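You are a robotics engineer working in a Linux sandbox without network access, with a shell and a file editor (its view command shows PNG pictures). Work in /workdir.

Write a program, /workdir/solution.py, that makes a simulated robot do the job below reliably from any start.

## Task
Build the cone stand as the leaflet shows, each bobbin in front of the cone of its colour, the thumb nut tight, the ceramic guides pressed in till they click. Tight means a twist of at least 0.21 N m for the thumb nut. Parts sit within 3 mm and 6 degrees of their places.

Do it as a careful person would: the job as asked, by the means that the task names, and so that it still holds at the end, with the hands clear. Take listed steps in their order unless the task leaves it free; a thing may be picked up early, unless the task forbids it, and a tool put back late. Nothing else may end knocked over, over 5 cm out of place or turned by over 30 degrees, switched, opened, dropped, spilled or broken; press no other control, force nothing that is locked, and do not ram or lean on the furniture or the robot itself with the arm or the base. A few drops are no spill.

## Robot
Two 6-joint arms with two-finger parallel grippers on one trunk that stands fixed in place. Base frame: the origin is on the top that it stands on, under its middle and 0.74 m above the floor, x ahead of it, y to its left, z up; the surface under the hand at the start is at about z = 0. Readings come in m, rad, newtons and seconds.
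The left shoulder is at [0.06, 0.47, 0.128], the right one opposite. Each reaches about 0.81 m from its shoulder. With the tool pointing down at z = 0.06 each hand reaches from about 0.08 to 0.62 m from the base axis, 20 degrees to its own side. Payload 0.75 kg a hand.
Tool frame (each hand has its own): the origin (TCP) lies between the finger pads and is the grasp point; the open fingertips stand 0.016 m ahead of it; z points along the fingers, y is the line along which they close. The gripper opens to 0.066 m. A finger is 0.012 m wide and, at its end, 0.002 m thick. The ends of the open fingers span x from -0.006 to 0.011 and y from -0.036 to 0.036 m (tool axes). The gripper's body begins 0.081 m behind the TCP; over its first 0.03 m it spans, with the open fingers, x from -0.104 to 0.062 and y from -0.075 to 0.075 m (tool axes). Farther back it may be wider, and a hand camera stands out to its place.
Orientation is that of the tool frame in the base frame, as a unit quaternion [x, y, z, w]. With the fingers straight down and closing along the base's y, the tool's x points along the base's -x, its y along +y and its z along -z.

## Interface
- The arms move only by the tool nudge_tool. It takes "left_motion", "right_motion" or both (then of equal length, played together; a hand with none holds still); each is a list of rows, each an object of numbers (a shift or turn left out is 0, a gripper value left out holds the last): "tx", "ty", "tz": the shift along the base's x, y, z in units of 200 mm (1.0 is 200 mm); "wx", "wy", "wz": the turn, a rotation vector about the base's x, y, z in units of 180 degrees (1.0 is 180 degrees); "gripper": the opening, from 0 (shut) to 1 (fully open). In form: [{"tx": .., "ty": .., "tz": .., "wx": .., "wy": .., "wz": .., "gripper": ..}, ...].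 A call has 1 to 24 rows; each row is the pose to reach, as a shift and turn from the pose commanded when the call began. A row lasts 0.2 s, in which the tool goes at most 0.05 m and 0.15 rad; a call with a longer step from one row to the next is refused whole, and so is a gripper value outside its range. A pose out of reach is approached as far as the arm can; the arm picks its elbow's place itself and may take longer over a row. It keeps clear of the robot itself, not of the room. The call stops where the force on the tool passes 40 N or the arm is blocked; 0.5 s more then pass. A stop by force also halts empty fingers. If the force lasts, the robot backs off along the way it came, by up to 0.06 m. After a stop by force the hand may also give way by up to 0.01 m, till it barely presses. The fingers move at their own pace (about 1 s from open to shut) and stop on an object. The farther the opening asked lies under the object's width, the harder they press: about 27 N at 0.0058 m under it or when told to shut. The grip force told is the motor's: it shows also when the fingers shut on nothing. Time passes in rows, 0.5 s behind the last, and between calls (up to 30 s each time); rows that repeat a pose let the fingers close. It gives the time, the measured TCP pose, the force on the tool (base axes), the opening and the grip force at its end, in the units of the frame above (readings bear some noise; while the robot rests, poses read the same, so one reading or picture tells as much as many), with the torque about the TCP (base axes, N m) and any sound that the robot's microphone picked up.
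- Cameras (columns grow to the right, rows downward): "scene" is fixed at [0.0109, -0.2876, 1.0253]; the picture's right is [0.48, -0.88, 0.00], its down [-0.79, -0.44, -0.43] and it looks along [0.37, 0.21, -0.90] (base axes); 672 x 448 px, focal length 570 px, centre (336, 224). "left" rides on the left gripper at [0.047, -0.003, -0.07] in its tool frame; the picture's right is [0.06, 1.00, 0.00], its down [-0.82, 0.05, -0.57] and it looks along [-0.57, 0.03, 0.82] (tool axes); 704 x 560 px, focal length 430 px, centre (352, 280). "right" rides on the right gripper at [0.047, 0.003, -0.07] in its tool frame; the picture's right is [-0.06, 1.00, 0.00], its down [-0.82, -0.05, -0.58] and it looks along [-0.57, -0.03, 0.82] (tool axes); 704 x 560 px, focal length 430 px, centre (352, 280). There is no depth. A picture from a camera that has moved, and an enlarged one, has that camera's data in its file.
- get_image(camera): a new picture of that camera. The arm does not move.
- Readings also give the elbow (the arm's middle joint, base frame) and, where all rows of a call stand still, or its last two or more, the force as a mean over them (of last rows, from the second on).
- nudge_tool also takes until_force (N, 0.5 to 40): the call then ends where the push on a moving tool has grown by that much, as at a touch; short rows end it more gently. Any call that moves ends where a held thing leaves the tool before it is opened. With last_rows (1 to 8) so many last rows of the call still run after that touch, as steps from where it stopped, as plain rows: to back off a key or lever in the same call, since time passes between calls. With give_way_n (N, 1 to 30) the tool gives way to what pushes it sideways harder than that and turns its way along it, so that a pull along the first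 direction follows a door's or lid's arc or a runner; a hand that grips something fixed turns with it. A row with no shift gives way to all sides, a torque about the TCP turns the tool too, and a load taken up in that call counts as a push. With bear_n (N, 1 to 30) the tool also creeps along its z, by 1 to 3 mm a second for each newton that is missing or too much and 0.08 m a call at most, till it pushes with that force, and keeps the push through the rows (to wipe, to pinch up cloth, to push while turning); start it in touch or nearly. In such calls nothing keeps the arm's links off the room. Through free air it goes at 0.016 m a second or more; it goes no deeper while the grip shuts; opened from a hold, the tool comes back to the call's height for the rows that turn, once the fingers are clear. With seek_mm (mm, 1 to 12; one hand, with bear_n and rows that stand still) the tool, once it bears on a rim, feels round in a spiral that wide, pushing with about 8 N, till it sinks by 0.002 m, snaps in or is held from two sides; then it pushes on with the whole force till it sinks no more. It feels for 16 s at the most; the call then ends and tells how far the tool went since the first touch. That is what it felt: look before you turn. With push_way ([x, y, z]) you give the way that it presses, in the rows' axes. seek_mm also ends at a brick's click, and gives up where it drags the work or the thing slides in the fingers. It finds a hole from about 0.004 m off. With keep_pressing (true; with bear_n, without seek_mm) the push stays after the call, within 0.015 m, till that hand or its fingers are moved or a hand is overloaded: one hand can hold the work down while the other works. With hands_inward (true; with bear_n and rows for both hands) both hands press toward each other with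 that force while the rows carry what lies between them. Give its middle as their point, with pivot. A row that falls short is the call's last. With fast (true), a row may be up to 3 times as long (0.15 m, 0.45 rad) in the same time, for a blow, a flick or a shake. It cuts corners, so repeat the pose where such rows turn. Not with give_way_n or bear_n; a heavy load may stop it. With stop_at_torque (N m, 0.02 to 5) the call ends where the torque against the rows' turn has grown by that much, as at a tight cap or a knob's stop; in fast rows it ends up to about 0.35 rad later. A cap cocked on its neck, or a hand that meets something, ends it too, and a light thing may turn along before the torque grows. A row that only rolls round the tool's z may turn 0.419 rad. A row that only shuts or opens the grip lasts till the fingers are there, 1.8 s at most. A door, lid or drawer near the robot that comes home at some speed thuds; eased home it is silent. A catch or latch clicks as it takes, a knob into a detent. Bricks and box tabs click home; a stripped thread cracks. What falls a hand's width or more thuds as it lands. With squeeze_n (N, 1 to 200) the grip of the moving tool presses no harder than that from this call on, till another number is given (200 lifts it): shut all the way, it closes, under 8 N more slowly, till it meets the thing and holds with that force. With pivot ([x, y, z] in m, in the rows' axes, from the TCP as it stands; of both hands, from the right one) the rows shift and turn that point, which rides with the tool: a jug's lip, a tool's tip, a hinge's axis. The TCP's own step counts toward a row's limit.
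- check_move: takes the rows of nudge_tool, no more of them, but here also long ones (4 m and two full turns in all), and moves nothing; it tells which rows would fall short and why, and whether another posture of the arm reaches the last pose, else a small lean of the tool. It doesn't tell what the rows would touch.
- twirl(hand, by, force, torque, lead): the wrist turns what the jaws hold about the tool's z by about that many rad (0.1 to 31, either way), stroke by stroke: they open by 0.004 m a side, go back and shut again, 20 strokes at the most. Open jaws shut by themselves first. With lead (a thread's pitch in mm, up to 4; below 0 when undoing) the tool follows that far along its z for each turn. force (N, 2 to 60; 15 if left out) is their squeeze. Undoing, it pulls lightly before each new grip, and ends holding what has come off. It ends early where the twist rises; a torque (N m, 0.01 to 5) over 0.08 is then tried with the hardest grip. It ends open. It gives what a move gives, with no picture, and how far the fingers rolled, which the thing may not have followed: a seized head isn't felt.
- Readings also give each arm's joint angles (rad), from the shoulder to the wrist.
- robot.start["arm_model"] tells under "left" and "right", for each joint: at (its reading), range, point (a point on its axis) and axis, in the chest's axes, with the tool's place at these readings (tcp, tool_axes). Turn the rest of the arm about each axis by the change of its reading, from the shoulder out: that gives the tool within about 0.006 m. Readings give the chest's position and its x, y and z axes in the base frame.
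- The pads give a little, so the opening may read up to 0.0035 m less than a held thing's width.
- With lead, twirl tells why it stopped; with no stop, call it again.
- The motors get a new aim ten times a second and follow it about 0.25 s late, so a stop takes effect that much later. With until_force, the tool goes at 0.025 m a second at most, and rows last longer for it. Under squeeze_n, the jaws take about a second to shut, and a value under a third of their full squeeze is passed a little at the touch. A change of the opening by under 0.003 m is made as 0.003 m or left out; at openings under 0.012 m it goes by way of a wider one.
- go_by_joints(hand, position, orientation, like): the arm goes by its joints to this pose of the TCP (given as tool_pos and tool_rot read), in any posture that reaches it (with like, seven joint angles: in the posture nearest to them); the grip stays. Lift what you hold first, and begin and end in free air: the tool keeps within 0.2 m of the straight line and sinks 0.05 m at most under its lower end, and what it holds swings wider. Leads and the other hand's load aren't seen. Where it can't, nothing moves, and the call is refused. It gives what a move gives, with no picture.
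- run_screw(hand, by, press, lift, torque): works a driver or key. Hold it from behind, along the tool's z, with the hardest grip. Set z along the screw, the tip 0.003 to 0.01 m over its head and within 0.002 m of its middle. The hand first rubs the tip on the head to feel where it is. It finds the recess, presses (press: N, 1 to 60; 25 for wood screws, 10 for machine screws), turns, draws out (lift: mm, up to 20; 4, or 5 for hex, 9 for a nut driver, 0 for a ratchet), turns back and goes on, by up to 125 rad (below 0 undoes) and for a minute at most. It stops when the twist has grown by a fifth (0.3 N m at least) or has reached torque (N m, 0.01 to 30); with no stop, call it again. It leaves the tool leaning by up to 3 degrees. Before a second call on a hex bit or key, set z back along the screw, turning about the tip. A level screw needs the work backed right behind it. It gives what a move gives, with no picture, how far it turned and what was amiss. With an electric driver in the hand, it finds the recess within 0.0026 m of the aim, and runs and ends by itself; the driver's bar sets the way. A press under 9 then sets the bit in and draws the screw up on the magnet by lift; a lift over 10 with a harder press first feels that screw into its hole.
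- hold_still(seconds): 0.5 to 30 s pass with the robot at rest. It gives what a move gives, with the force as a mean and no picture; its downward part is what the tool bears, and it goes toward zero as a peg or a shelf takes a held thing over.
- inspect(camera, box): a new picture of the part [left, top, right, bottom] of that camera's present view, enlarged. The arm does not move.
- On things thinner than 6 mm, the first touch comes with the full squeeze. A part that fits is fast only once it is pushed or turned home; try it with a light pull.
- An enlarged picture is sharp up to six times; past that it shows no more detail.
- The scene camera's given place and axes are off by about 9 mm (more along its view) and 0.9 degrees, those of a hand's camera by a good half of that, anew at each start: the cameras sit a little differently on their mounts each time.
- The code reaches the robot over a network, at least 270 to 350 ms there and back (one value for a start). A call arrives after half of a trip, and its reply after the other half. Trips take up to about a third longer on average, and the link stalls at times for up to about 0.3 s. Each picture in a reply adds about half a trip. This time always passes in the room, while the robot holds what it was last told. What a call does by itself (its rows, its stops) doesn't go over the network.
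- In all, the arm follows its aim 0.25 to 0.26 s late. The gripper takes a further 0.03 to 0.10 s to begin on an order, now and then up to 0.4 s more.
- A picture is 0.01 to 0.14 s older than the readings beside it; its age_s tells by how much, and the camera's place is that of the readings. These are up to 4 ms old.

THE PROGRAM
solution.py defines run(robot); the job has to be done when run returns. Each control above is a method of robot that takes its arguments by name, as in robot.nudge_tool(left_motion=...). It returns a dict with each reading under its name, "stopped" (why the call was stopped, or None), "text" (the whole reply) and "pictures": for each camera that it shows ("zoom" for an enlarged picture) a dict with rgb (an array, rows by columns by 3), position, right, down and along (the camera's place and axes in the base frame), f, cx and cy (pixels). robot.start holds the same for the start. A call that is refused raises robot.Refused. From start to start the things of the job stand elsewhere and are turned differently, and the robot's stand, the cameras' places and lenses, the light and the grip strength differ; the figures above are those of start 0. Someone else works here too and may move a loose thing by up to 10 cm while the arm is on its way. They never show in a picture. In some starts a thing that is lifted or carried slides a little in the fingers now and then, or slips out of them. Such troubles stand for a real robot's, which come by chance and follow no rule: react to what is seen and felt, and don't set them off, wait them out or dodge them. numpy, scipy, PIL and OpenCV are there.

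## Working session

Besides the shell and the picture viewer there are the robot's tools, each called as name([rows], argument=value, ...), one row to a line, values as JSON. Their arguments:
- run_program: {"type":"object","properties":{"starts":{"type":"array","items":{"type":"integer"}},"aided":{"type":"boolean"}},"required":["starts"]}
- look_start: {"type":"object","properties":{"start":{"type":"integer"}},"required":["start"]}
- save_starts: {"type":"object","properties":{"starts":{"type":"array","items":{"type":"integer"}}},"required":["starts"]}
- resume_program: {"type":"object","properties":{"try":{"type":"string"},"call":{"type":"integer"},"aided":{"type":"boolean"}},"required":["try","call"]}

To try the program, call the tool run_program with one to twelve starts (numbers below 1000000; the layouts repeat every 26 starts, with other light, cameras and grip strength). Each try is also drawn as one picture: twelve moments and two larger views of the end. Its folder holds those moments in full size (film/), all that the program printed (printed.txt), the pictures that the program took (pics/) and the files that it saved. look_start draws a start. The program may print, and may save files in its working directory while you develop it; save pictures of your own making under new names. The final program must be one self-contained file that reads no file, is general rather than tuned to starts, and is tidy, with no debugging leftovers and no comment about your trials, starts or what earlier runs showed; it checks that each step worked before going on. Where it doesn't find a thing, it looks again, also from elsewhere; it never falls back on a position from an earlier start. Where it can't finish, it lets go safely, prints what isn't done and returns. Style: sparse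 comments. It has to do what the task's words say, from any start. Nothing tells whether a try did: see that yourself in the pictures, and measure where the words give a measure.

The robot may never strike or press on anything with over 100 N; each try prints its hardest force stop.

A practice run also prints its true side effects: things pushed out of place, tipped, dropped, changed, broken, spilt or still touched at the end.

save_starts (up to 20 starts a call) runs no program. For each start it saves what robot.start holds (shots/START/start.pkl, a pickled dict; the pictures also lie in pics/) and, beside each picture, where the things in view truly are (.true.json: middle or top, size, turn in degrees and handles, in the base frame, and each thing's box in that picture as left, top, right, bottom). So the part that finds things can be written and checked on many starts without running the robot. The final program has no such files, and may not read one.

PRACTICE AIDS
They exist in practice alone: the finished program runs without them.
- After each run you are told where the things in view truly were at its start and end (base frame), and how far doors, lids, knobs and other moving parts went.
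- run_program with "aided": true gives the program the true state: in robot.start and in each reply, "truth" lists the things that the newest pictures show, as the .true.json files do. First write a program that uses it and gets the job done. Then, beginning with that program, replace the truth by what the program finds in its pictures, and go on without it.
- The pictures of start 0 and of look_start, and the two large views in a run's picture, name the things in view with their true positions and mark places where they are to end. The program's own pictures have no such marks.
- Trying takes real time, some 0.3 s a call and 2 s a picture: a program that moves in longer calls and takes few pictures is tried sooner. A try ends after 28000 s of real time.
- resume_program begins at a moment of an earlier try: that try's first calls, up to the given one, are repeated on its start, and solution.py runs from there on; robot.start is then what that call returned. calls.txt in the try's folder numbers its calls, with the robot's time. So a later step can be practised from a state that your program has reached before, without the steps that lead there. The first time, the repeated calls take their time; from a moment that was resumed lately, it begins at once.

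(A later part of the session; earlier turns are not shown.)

```bash
cd /workdir; wc -l src/*; cat src/h_find.py
```

```text
      0 src/__pycache__
    288 src/a_geom.py
    136 src/b_parts.py
    105 src/c_belief.py
    293 src/d_vision.py
    287 src/e_arm.py
    155 src/f_eyes.py
    173 src/g_hands.py
    277 src/h_find.py
    181 src/i_plan.py
    313 src/j_handle.py
    366 src/k_job.py
   2574 total
# ---------------------------------------------------------------- finding things

class Hunter(Hands):
    """Finds a thing in a picture, whichever way it lies."""

    def painted(self, view, thing):
        """How well each pixel meets the thing's colour; less where a known part shows."""
        tones = tone(np.exp(view.smooth) - 40) - self.wood[view.camera]
        taken = np.zeros((view.h, view.w), np.uint8)
        for other in self.known():
            P = apply(other.T, other.shape.skin)
            if not (other.large or other.sought) and ((P - view.T[:3, 3]) @ view.T[:3, 2] > 0.02).all():
                cv2.fillConvexPoly(taken, cv2.convexHull(np.rint(view.project(P)).astype(np.int32)), 1)
        names = [name for name in COLOURS[thing.kind] if thing.colour in (None, name)]
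        return np.max([likeness(tones, thing.kind, name) for name in names], 0) * (1 - 0.7 * taken)

    def strange_edges(self, view):
        """The edges in the picture that no known thing accounts for."""
        P, tangent, _, _ = trace(view, [Body(t.shape, t.T) for t in self.known() if not t.sought], 2)
        uv = view.project(P + spaced(-3, 3, 1)[:, None, None] * MM * tangent).reshape(-1, 2)
        x, y = np.rint(uv[view.clear(uv)]).astype(int).T
        expected = np.zeros((view.h, view.w), np.uint8)
        expected[y, x] = 1
        return (view.distances().min(0) == 0) & (cv2.dilate(expected, np.ones((7, 7), np.uint8)) == 0)

    def blobs(self, view, thing, centre, radius):
        """Points round a centre at which strange edges enclose the thing's colour, the likeliest first."""
        sums = cv2.integral(self.strange_edges(view) * cv2.dilate(self.painted(view, thing), np.ones((7, 7), np.uint8)))
        line = spaced(-radius, radius, 0.002)
        P = np.stack(np.meshgrid(line, line, 0.02), -1).reshape(-1, 3) + np.r_[centre[:2], 0]
        depth = (P - view.T[:3, 3]) @ view.T[:3, 2]
        keep = (depth > 0.05) & view.clear(view.project(P)) & (self.fixed_room(P) > -0.03) & (self.leaflet_room(P) > -0.08)
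        P, size = P[keep], thing.shape.radius * view.f / depth[keep]

        def within(share):
            (x0, y0), (x1, y1) = (np.clip(view.project(P) + side * share * size[:, None], 0, (view.w, view.h)).astype(int).T
                                  for side in (-1, 1))
            return (sums[y1, x1] - sums[y0, x1] - sums[y1, x0] + sums[y0, x0]) / size

        score = within(0.6) / 3 + within(1.0) - within(1.6) / 3
        merit = np.minimum(score, 5 + 0.1 * score) / (1 + np.linalg.norm(P[:, :2] - centre[:2], axis=1) / 0.2)
        for _ in range(3):
            if len(P) and score[merit.argmax()] > 0.8:
                point = P[merit.argmax()]
                yield point
                score, merit = np.array([score, merit]) * (np.linalg.norm(P - point, axis=1) > 1.2 * thing.shape.radius)

    def perch(self, thing, R, eye, point):
        """The lowest pose with these axes that has its middle on a line of sight and does not cut into other things."""
        skin = (thing.shape.skin[::len(thing.shape.skin) // 80 + 1] - thing.shape.centre) @ R.T

        def middle(level):
            return eye + (point - eye) * (level - skin[:, 2].min() - eye[2]) / (point[2] - eye[2])

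        level = 0.0
        for _ in range(8):
            room = self.room(middle(level) + skin, ignore=['leaflet'])
            if room > -0.5 * MM:
                return pose(middle(level) - R @ thing.shape.centre, R)
            level -= room
        return pose(middle(self.level_at(*point[:2])) - R @ thing.shape.centre, R)

    def attitudes(self, thing, leaning):
        """The ways in which a part may rest on a level, or else lean on something."""
        tilts = TILTS.get(thing.kind, (0,))
        if leaning:
            tilts = [t for t in range(0, 181 if 180 in tilts else 130, 20) if min(abs(t - rest) for rest in tilts) > 12]
        for tilt in np.array(tilts) * DEG:
            if thing.kind == 'guide arm':
                yield from (rot(EZ * h) @ rot(EX * tilt) for h in np.arange(0, 360 if tilt else 180, 6) * DEG if tilt < 1.8)
            else:
                count = int(1 + np.sin(tilt) * (18 if leaning else 24 + thing.shape.radius / 0.003))
                yield from (rot(EZ * 2 * np.pi * k / count) @ rot(EY * tilt) for k in range(count))

    def guesses(self, view, thing, poses, tile, width):
        """The few poses near these that suit the picture best, with their scores."""
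        found, shape = [], thing.shape
        for score, T in scan(view, shape, poses, tile, width, self.painted(view, thing)):
            if len(found) == (4 if thing.large else 6) or score < max([0.6] + [0.75 * s for s, _ in found]):
                break
            way = 0 if thing.large or thing.kind == 'guide arm' else 2
            if not any(norm(apply(T, shape.centre) - apply(F, shape.centre)) < 0.3 * shape.radius
                       and angle_between(T[:3, way], F[:3, way]) < 0.55 for _, F in found):
                found.append((score, T))
        if thing is self.base:
            found += [(score, T @ flat_pose(0, 0, 0, np.pi)) for score, T in found]
        return found

    def suppose(self, view, thing, T, cov):
        """Puts a thing where a picture suggests it, so that it shares the camera's error in the plane."""
        thing.put(T, cov)
        thing.tie(view.camera.motion(T[:3, 3]) * np.array([1, 1, 0, 0, 0, 1])[:, None])

    def credible(self, fit, thing):
        """A part has to show for the most part, with edges all round, and in free room."""
        body = fit.bodies[0]
        whole = trace(fit.view, [Body(body.shape, body.T)], whole=True)[2].sum()
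        core = apply(body.T, body.shape.centre + 0.8 * (body.shape.skin - body.shape.centre))
        return body.weakest > 0.25 and body.seen > 0.5 * whole and self.room(core, ignore=[thing, 'leaflet']) > -3 * MM

    def trials(self, view, thing, guesses, slacks):
        """Fits the thing at each guess within each slack: mm, degrees and a forfeit. Returns merit, start, doubt and fit."""
        view.T = view.camera.T
        others = [t for t in self.known() if t.large and self.in_view(view, t) > 0.1]
        tried = []
        for (score, T), (shift, turn, forfeit) in product(guesses, slacks):
            prior = doubt(shift, turn, T[:3, :3] @ thing.shape.centre)
            self.suppose(view, thing, T, prior)
            fit = self.compare(view, [thing] + others).solve(2 if thing.large else 1, 0.7)
            self.convincing(fit, thing, fit.bodies[0], 1.0)
            colour, met = self.colour_of(fit, thing, fit.bodies[0])
            drawn = not thing.large and self.leaflet_room(apply(T, thing.shape.skin)).min() < -5 * MM
            merit = thing.support - forfeit - 0.05 * (T[2, 2] < -0.5) - 0.12 * drawn - 1.5 / (fit.bodies[0].seen + 1)
            if met is not None and thing.colour in (None, colour) and (thing.large or self.credible(fit, thing)):
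                tried.append((merit + 0.1 * score, (merit, T, prior, fit)))
        thing.known = False
        view.T = view.camera.T
        return [trial for _, trial in sorted(tried, key=lambda t: -t[0])]

    def try_large(self, view, thing, centre, radius):
        borders, span = spaced(-radius, radius, 0.12), HEADINGS[thing.kind] * DEG
        line, tile = (borders[1:] + borders[:-1]) / 2, borders[1] - borders[0]
        poses = [resting(thing.shape, heading, tilt * DEG, centre[0] + a, centre[1] + b, 0) for a in line for b in line
                 if np.hypot(a, b) < radius + tile / 2 for tilt in TILTS.get(thing.kind, (0,))
                 for heading in yaw_of(thing.T) + spaced(-span, span, 6 * DEG)]
        return self.trials(view, thing, self.guesses(view, thing, poses, tile, 8), [((15, 15, 0), (0, 0, 5), 0)])

    def try_part(self, view, thing, point):
        """Tries all attitudes in an enlarged picture of a point; leaning ones only where no resting one suits well."""
        size = thing.shape.radius
        close = self.zoom(view, point, 1.2 * size + 0.012)
        eye, tried = close.T[:3, 3], []
        for leaning, slacks in ((False, [((3, 3, 1.5), (0.5, 0.5, 8), 0), (4, 10, 0.1)]), (True, [(4, 12, 0.1)])):
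            poses = [self.perch(thing, R, eye, point) for R in self.attitudes(thing, leaning)]
            width = 1.6 + (0.05 if leaning else 0.03) * size * close.f / norm(point - eye)
            tried += self.trials(close, thing, self.guesses(close, thing, poses, 0.012 + 0.6 * size, width), slacks)
            tried.sort(key=lambda trial: -trial[0])
            if tried and tried[0][0] > 0.7:
                break
        return tried

    def hunt(self, view, thing, centre, radius):
        """Looks for a thing round a centre. Where it isn't found, the belief stays as it was."""
        before = thing.known, thing.parent, thing.local, self.belief.P.copy()
        thing.known, view.T, centre = False, view.camera.T, np.asarray(centre)
        if thing.large:
            attempts = [self.try_large(view, thing, centre, radius)]
        else:
            attempts = (self.try_part(view, thing, point) for point in self.blobs(view, thing, centre, radius))
        for tried in attempts:
            if tried and tried[0][0] > 0.55:
                _, T, prior, fit = tried[0]
                thing.colour, thing.sought = self.colour_of(fit, thing, fit.bodies[0])[0], False
                self.suppose(fit.view, thing, T, prior)
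                self.accept(fit)
                self.back += max(0.005 - self.leaflet_room(apply(thing.T, thing.shape.skin)).min(), 0)
                return True
        thing.known, thing.parent, thing.local, self.belief.P = before
        return False


class Finder(Hunter):
    """Moves the cameras till things are found."""

    TABLE = [(x, y) for x in (0.16, 0.31, 0.46) for y in spaced(-0.56, 0.56, 0.16)]

    def view_of(self, arm, target, distance, nth=0):
        """Takes the camera to the nth handiest place before a target and refreshes all that it shows."""
        self.use(arm)
        for n, T in enumerate(self.viewpoints(arm, np.asarray(target, float), distance)):
            if nth <= n < nth + 4:
                try:
                    self.travel(arm, T, arm.FULL)
                except NoWay:
                    continue
                return self.refresh(arm)
        return None

    def refresh(self, arm):
        """Looks, and follows up loose parts that have been moved."""
        view = self.look(arm)
        view.shown, missing = self.track(view)
        for thing in missing:
            loose = not (thing.large or thing.fitted or thing.sought or any(thing is arm.load for arm in self.arms))
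            if loose and not self.strays() and norm(thing.middle - view.T[:3, 3]) < 0.4 and self.in_view(view, thing) > 0.6:
                self.look_round(view, thing)
        return view

    def strays(self):
        """The base and the trays, where a picture has missed them."""
        return [t for t in self.known() if t.large and t.sought]

    def find_strays(self):
        strays = self.strays()
        for thing in strays:
            try:
                self.locate(thing)
            except Lost:
                if thing is self.base:
                    raise
        return strays

    def look_round(self, view, thing):
        """Hunts in this view round the place where the thing last was."""
        thing.sought = True
        if self.hunt(view, thing, thing.middle, 0.12 if thing.large else 0.16):
            view.shown.append(thing)
        return thing in view.shown

    def search(self, thing, centre):
        """Looks over the table, outwards from a centre, and then once more from other sides."""
        thing.known = False
        places = [centre[:2]] + sorted(self.TABLE, key=lambda p: norm(p - np.array(centre[:2])))
        for nth in (0, 3):
            for x, y in places:
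                arm = self.left if y > 0.1 else self.right if y < -0.1 else thing.arm
                view = self.view_of(arm, (x, y, 0), 0.37 if thing.large else 0.28, nth)
                if view and self.hunt(view, thing, (x, y), 0.17):
                    view.shown.append(thing)
                    return view
        raise Lost(f'the {thing.kind} is nowhere to be seen')

    def locate(self, thing):
        """Gets a fresh view of a thing, wherever it now is."""
        y = thing.middle[1]
        arm = self.left if y > 0.1 else self.right if y < -0.2 else thing.arm
        for distance, nth in product((0.33,) if thing.large else (0.22, 0.33), (0, 3)):
            view = self.view_of(arm, thing.middle, distance, nth)
            if not thing.large and self.find_strays():
                view = self.view_of(arm, thing.middle, distance, nth)
            if view and (thing in view.shown or self.look_round(view, thing)):
                thing.sought = False
                return view
        return self.search(thing, thing.middle)

    def find_leaflet(self):
        """Frees the room that was kept for the leaflet, as far as it is not needed."""
        for nth in (0, 3):
            view = not self.leaflet.known and self.view_of(self.right, (0.45, -0.1, 0), 0.37, nth)
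            if view:
                self.hunt(view, self.leaflet, (0.6, -0.1), 0.17)

    def calibrate(self):
        for arm in self.arms:
            arm.follow(self.lifted(arm, arm.q, self.REST_LEVEL) or [arm.q], arm.FULL)
        for arm in self.arms:
            if not self.find_fingers(arm, self.picture(arm)):
                self.park(arm)
                if not self.find_fingers(arm, self.picture(arm)):
                    raise Lost(f'the {arm.name} camera does not show its fingers')

    def survey(self):
        self.calibrate()
        self.base.arm = self.right
        self.search(self.base, (0.35, -0.1))
        for arm, centre in ((self.right, (0.37, -0.37)), (self.left, (0.35, 0.2))):
            self.survey_tray(arm, centre)
            self.view_of(arm, (self.base.middle + 2 * self.trays[arm].middle) / 3 * (1, 1, 0), 0.3, 1)

    def survey_tray(self, arm, centre):
        tray = self.trays[arm]
        tray.arm = arm
        self.search(tray, centre)
        parts = []
        for kind, x, y, z, turn in TRAYS[tray.kind]:
            part = self.add(kind)
            part.arm, part.home = arm, (x, y, z)
            part.put(tray.T @ flat_pose(x * MM, y * MM, z * MM, turn * DEG),
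                     doubt((1.5, 1.5, 0.5), (0.3, 0.3, 2 * (HOLDS[kind][2] > 0))), tray)
            parts.append(part)
        view = self.view_of(arm, tray.at(20), 0.35)
        shown = view.shown if view else []
        for part in parts:
            try:
                shown += [] if part in shown else self.locate(part).shown
            except Lost as lost:
                print(f'{lost} as yet')wc: src/__pycache__: Is a directory
```

```bash
cd /workdir; cat src/g_hands.py; cat src/f_eyes.py
```

```text
# ---------------------------------------------------------------- moving about

def raised(T, height):
    return pose(EZ * height) @ T


class Hands(Eyes):
    """Finds free ways for the hands and what they hold."""

    REST_LEVEL = 0.26

    def __init__(self, robot):
        super().__init__(robot)
        self.pole = unit(np.array(robot.start['pictures']['scene']['position']) - 0.08 * EZ)
        self.aimed, self.barred = np.eye(4), []

    def fixed_room(self, P):
        """How far each point is from the camera's pole and the feet of the robot."""
        up = P - 0.08 * EZ
        over2 = np.maximum(up[:, 2], 0) ** 2
        pole = np.sqrt(np.einsum('ij,ij->i', up, up) - np.maximum(up @ self.pole, 0) ** 2 + 1e-9) - 0.03
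        foot = np.sqrt(P[:, 0] ** 2 + P[:, 1] ** 2 + over2) - 0.05
        x, y, _ = self.left.shoulder
        feet = np.sqrt((P[:, 0] - x) ** 2 + (np.abs(P[:, 1]) - y) ** 2 + over2) - 0.11
        return np.minimum(np.minimum(pole, foot), feet)

    def leaflet_room(self, P):
        """The leaflet is taken to lean just behind the farthest thing that has been found."""
        return (self.back - P[:, 0]) * np.cos(27 * DEG) + P[:, 2] * np.sin(27 * DEG)

    def level_at(self, x, y):
        for thing, top in [(self.base, PLATE_TOP)] + [(tray, TRAY_TOP) for tray in self.trays.values()]:
            if thing.known and (np.abs(apply(inv(thing.T), (x, y, 0))[:2]) < thing.shape.high[:2]).all():
                return thing.T[2, 3] + top * MM
        return 0.0

    def ill_luck(self, T):
        """How often the hand has had trouble when it came this way."""
        return sum(norm(T[:2, 3] - B[:2, 3]) < 0.03 and np.trace(T[:3, :3].T @ B[:3, :3]) > 2.85 for B in self.barred)

    def room(self, P, margin=0.0, ignore=()):
        """How far points keep from the fixed and the known things, beyond a margin; 30 mm at the most."""
        margin = margin + np.zeros(len(P))
        open_air = P[:, 2] if 'leaflet' in ignore else np.minimum(P[:, 2], self.leaflet_room(P))
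        least = min(0.03, (np.minimum(self.fixed_room(P), open_air) - margin).min())
        columns = np.ascontiguousarray(P.T)
        low, high, widest = columns.min(1), columns.max(1), margin.max()
        for thing in self.known():
            T, shape = thing.T, thing.shape
            middle = T[:3, :3] @ shape.centre + T[:3, 3]
            if thing not in ignore and np.maximum(low - middle, middle - high).max() - shape.radius - widest < least:
                local = T[:3, :3].T @ (columns - T[:3, 3:])
                near = np.maximum(shape.low[:, None] - local, local - shape.high[:, None]).max(0) - margin < least
                if near.any():
                    least = min(least, (shape.distance(local.T[near]) - margin[near]).min())
        return least

    def hand_room(self, arm, T, opening, ignore=(), q=None):
        P, margin = hand_points(opening)
        P = apply(T, P)
        if q is not None:
            joints = arm.chain(q)[1]
            P = np.vstack([P, np.linspace(joints[2], T[:3, 3] - 0.2 * T[:3, 2], 10)])
            margin = np.r_[margin, np.full(10, 0.045)]
        return self.room(P, margin, (*ignore, arm.load))

    def way_room(self, arm, q, opening):
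        T = arm.tool_at(q)
        room = self.hand_room(arm, T, opening, q=q)
        if arm.load:
            room = min(room, self.room(apply(T @ arm.load.local, arm.load.shape.skin), ignore=[arm.load]))
        return room

    def slide_room(self, arm, q):
        """The room that the load would have after a long slide between the fingers."""
        T = arm.tool_at(q)
        P = apply(T @ arm.load.local, arm.load.shape.skin)
        return self.room(P - EZ * np.clip(P[:, 2].max() - apply(T, TIP)[2], 0, 0.05), ignore=[arm.load])

    def lifted(self, arm, q, level):
        """A way straight up to a level, drawn in towards the shoulder where the arm is too short."""
        T = arm.tool_at(q)
        if level <= T[2, 3]:
            return [q]
        inwards = unit((arm.shoulder - T[:3, 3]) * (1, 1, 0))
        for pull in (0, 0.015, 0.03, 0.06, 0.1):
            path = arm.line(pose(inwards * pull + EZ * (level - T[2, 3])) @ T, q)
            if path:
                return [q] + path
        return None

    def leg(self, arm, q, level, aside):
        path = self.lifted(arm, q, level)
        if path and any(aside):
            more = arm.line(pose(aside) @ arm.tool_at(path[-1]), path[-1])
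            return more and path + path[-1:] + more
        return path

    def route(self, arm, goal, opening, wanted=0.016):
        """Up, across and down again, as low as leaves room; with a step aside where that is needed."""
        ends = [self.way_room(arm, q, opening) for q in (arm.q, goal)]
        best, lowest = (-1.0, None), min(arm.tool[2, 3], arm.tool_at(goal)[2, 3])
        inwards = np.sign(arm.shoulder[1])
        for aside, level in product(((0, 0, 0), (0.05, 0, 0), (0, 0.06 * inwards, 0), (-0.05, 0, 0)), np.arange(lowest, 0.37, 0.025)):
            up, down = self.leg(arm, arm.q, level, aside), self.leg(arm, goal, level, aside)
            if not up or not down:
                continue
            d = gap(arm.tool_at(down[-1]), arm.tool_at(up[-1]))
            n = int(max(1, np.ceil(norm(d[:3]) / 0.03), np.ceil(np.abs(down[-1] - up[-1]).max() / 0.11)))
            across = list(np.linspace(up[-1], down[-1], n + 1)[1:])
            needs = [(q, min([wanted] + [ends[0] + 0.004 * (i + 1)] * (len(up) == 1) + [ends[1] + 0.004 * (n - i - 1)] * (len(down) == 1)))
                     for i, q in enumerate(across)]
            needs += [(q, min(end - MM, wanted / 2)) for leg, end in zip((up, down), ends) for q in leg[1:]]
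            spare = min(0.1 * (self.slide_room(arm, q) - wanted / 2) for q in across) if arm.load else 1.0
            for q, need in needs:
                spare = min(spare, self.way_room(arm, q, opening) - need)
                if spare < best[0] + 0.1 * MM:
                    break
            else:
                best = spare, up[1:] + up[1:][-1:] + across + down[::-1][:-1] + down[:len(down) > 1]
                if spare > -0.1 * MM:
                    break
        if best[0] < -wanted / 2:
            raise NoWay(f'no free way for the {arm.name} hand')
        return best[1]

    def travel(self, arm, goal, opening=None):
        opening, q = None if arm.load else opening, arm.joints_for(goal)
        if q is None:
            raise NoWay(f'the {arm.name} arm cannot reach {np.round(goal[:3, 3], 3)}')
        self.aimed = goal
        stopped = arm.follow(self.route(arm, q, max(arm.opening, opening or 0)), opening)
        if stopped:
            raise Trouble(f'the {arm.name} hand was stopped on its way: {stopped}')
        if np.abs(arm.q - q).max() > 0.15:
            self.lift(arm, 0.1)
            arm.swing(arm.joints_for(self.rest_pose(arm)))
            raise Trouble(f'the {arm.name} hand did not get where it was sent')

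    def lift(self, arm, height, opening=None):
        for share in (1, 0.6, 0.3):
            path = self.lifted(arm, arm.q, arm.tool[2, 3] + share * height)
            if path:
                return arm.follow(path, opening)
        return None

    def rest_pose(self, arm):
        return pose(arm.shoulder * (1, 0.9, 0) + (0.17, 0, self.REST_LEVEL), hand_axes(0.0))

    def park(self, arm):
        if not arm.parked:
            self.travel(arm, self.rest_pose(arm), arm.FULL)
            arm.parked = True

    def use(self, arm):
        """Gets the other arm out of the way."""
        self.park(self.left if arm is self.right else self.right)

    def viewpoints(self, arm, target, distance):
        """Free poses from which the camera has the target well before it, the handiest first."""
        poses, others = [], [Body(t.shape, t.T) for t in self.known() if not t.large and norm(t.middle - target) > 0.015]
        for turn in np.array([0, -30, 30, -60, 60, -90, 90]) * DEG:
            for tilt in np.array([0, 15, 30]) * DEG:
                R = hand_axes(0.6 * arm.bearing(target) + turn, tilt)
                eye = target - R @ (-np.sin(20 * DEG), 0, np.cos(20 * DEG)) * distance
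                T = pose(eye - R @ arm.camera.local[:3, 3], R)
                if 0.27 < arm.stretch(T) < 0.575 and T[0, 3] > 0.08:
                    hidden = first_hit(others, eye, (target - eye)[None])[0] < 0.95
                    poses.append((abs(turn) + 2 * tilt + 2 * hidden + self.ill_luck(T), T))
        for _, T in sorted(poses, key=lambda p: p[0]):
            q = arm.joints_for(T)
            if q is not None and self.way_room(arm, q, arm.FULL) > 0.02:
                yield T
# ---------------------------------------------------------------- looking

class Eyes:
    """Keeps the belief in step with what the hand cameras show."""

    def __init__(self, robot):
        self.robot, self.belief = robot, Belief()
        self.left, self.right = self.arms = [Arm(robot, self.belief, name) for name in ('left', 'right')]
        self.things, self.back = [], 0.495
        self.wood = {arm.camera: WOOD for arm in self.arms}
        self.base, self.leaflet = self.add('base'), self.add('leaflet')
        self.trays = {arm: self.add(arm.name + ' tray') for arm in self.arms}

    def add(self, kind):
        self.things.append(Thing(self.belief, kind))
        return self.things[-1]

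    def known(self):
        return [t for t in self.things if t.known]

    def picture(self, arm, box=None):
        if box is None:
            return self.robot.get_image(camera=arm.name)['pictures'][arm.name]
        return self.robot.inspect(camera=arm.name, box=[int(v) for v in box])['pictures']['zoom']

    def look(self, arm, box=None):
        return arm.hide_fingers(arm.view(self.picture(arm, box)))

    def arm_of(self, view):
        return next(arm for arm in self.arms if arm.camera is view.camera)

    def zoom(self, view, point, size):
        """An enlarged picture of what lies round a point of this view."""
        view.T = view.camera.T
        half = np.clip(size * view.f / norm(point - view.T[:3, 3]) / view.h, 0.09, 0.5) * np.array([view.w, view.h])
        middle = np.clip(view.project(point), half, (view.w, view.h) - half)
        return self.look(self.arm_of(view), np.r_[middle - half, middle + half])

    def compare(self, view, things, absent=()):
        """A fit of these things to the view; other known things only hide them."""
        L, G = self.belief.factor(np.vstack([f.motion(f.T[:3, 3]) for f in [view.camera, *things]]))
        bodies = [Body(t.shape, t.T, L[6 * i + 6:6 * i + 12]) for i, t in enumerate(things)]
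        bodies += [Body(t.shape, t.T, traced=False) for t in self.known() if t not in things and t not in absent]
        view.T = view.camera.T
        fit = Fit(view, bodies, L[:6])
        fit.gain = G
        return fit

    def accept(self, fit):
        self.belief.update(fit.gain, fit.z, fit.cov)
        fit.view.T = fit.view.camera.T

    def find_fingers(self, arm, picture):
        fit = self.compare(arm.view(picture), [arm.fingers]).solve(14, 0.85)
        if fit.score > 0.75:
            self.accept(fit)
        return fit.score > 0.75

    def colour_of(self, fit, thing, body):
        """The likeliest of the thing's colours and how well it is met."""
        tones = surface_tones(fit.view, fit.bodies, body) - self.wood[fit.view.camera]
        if len(tones) < 5:
            return thing.colour, None
        colours = COLOURS[thing.kind]
        name = min(colours, key=lambda name: norm((tones.mean(0) - colours[name])[1:]))
        return name, float(np.quantile(likeness(tones, thing.kind, name), 0.7))

    def in_view(self, view, thing):
        P = apply(thing.T, thing.shape.skin[::3])
        return (view.clear(view.project(P)) & ((P - view.T[:3, 3]) @ view.T[:3, 2] > 0.02)).mean()

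    def vagueness(self, view, thing):
        """By how much the thing may stand elsewhere, as the camera sees it."""
        H = (thing.motion(thing.middle) - view.camera.motion(thing.middle))[:3]
        return float(np.sqrt(np.trace(H @ self.belief.P @ H.T)))

    def sift(self, view, things, tries):
        """Fits the things, leaving out those that don't show. Returns the fit, those in it and the rest."""
        least = {t: 0.55 if t.large and self.vagueness(view, t) > 4 * MM else 0.4 for t in things}
        missing = []
        while things:
            fit = self.compare(view, things, missing).solve(tries, 0.65)
            poor = [t for t, b in zip(things, fit.bodies) if not self.convincing(fit, t, b, least[t]) and b.seen > 8]
            if not poor:
                return fit, things, missing
            missing += poor
            things = [t for t in things if t not in poor]
        return None, [], missing

    def track(self, view):
        """Fits known things to the view. Returns those that it shows and those that are not where they were."""
        view.T = view.camera.T
        shares = {t: self.in_view(view, t) for t in self.known()}
        vaguest = {t: 3 * MM if shares[t] < 0.15 else 0.02 if shares[t] < 0.6 else np.inf for t in shares if t.large}
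        slivers = [t for t in vaguest if self.vagueness(view, t) > vaguest[t]]
        things = [t for t in shares if shares[t] > 0.02 and not any(t.rides_on(s) for s in slivers)]
        anchors = [t for t in things if t.large and shares[t] > 0.25]
        result = self.sift(view, things, 3)
        supports = np.array([t.support for t in anchors])
        for share in (0.05, 0.35):
            if (supports < 0.55).any():
                before = self.belief.P.copy()
                self.doubt_all(view, anchors, share)
                wide = self.sift(view, things, 5)
                gains = np.array([t.support for t in anchors]) - supports
                if gains.sum() > 0.15 and (supports + gains)[gains.argmax()] > 0.62:
                    result, supports = wide, supports + gains
                else:
                    self.belief.P = before
        fit, things, missing = result
        if fit:
            self.accept(fit)
            self.note_wood(fit, things)
        view.T = view.camera.T
        shown = [t for i, t in enumerate(things) if fit.bodies[i].seen > 8]
        for thing in missing:
            thing.sought |= thing.large and thing.support < 0.3 and shares[thing] > 0.2
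        return shown, missing

    def doubt_all(self, view, anchors, share):
        """Allows for an earlier misfit of the arm or of the large things."""
        arm = self.arm_of(view)
        arm.loosen(share * arm.prior)
        for thing in anchors:
            thing.loosen(doubt((13, 13, 0.5), (0.1, 0.1, 3.5)) * (1 if thing.support < 0.55 else 0.6 * share))

    def recheck(self, view, thing, slack):
        """Lets a thing move within the slack where it then fits the view clearly better. A long load may have slid far."""
        near = self.compare(view, [thing]).solve()
        before, fits = (self.belief.P.copy(), thing.local), []
        slides = spaced(0, thing.shape.high[2] - HOLDS[thing.kind][0] * MM, 0.008)[:-1] if thing is self.arm_of(view).load else [0]
        thing.loosen(slack)
        for slide in [0] if near.score > 0.75 else slides:
            thing.local = before[1] @ pose(-EZ * slide)
            fits.append((self.compare(view, [thing]).solve(1 if slide or near.score > 0.75 else 5, 0.7), thing.local))
        far, thing.local = max(fits, key=lambda fit: fit[0].score)
        if far.score > max(near.score + 0.07, 0.5):
            self.accept(far)
        else:
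            self.belief.P, thing.local = before

    def convincing(self, fit, thing, body, least):
        colour, met = self.colour_of(fit, thing, body)
        grain = 3 * max(fit.view.floor - 0.015, 0)
        thing.support = body.support + grain + (0 if met is None else 0.3 * min(met - 0.5, 0))
        if thing.support > least + 0.1 and thing.colour is None:
            thing.colour = colour
        return thing.support > least and (thing.colour in (None, colour) or thing.fitted or thing.parent is self.arm_of(fit.view).hand)

    def note_wood(self, fit, things):
        for thing, body in zip(things, fit.bodies):
            if thing in self.trays.values():
                tones = surface_tones(fit.view, fit.bodies, body, 14)
                if len(tones) > 30:
                    self.wood[fit.view.camera] = np.median(tones, 0)
```

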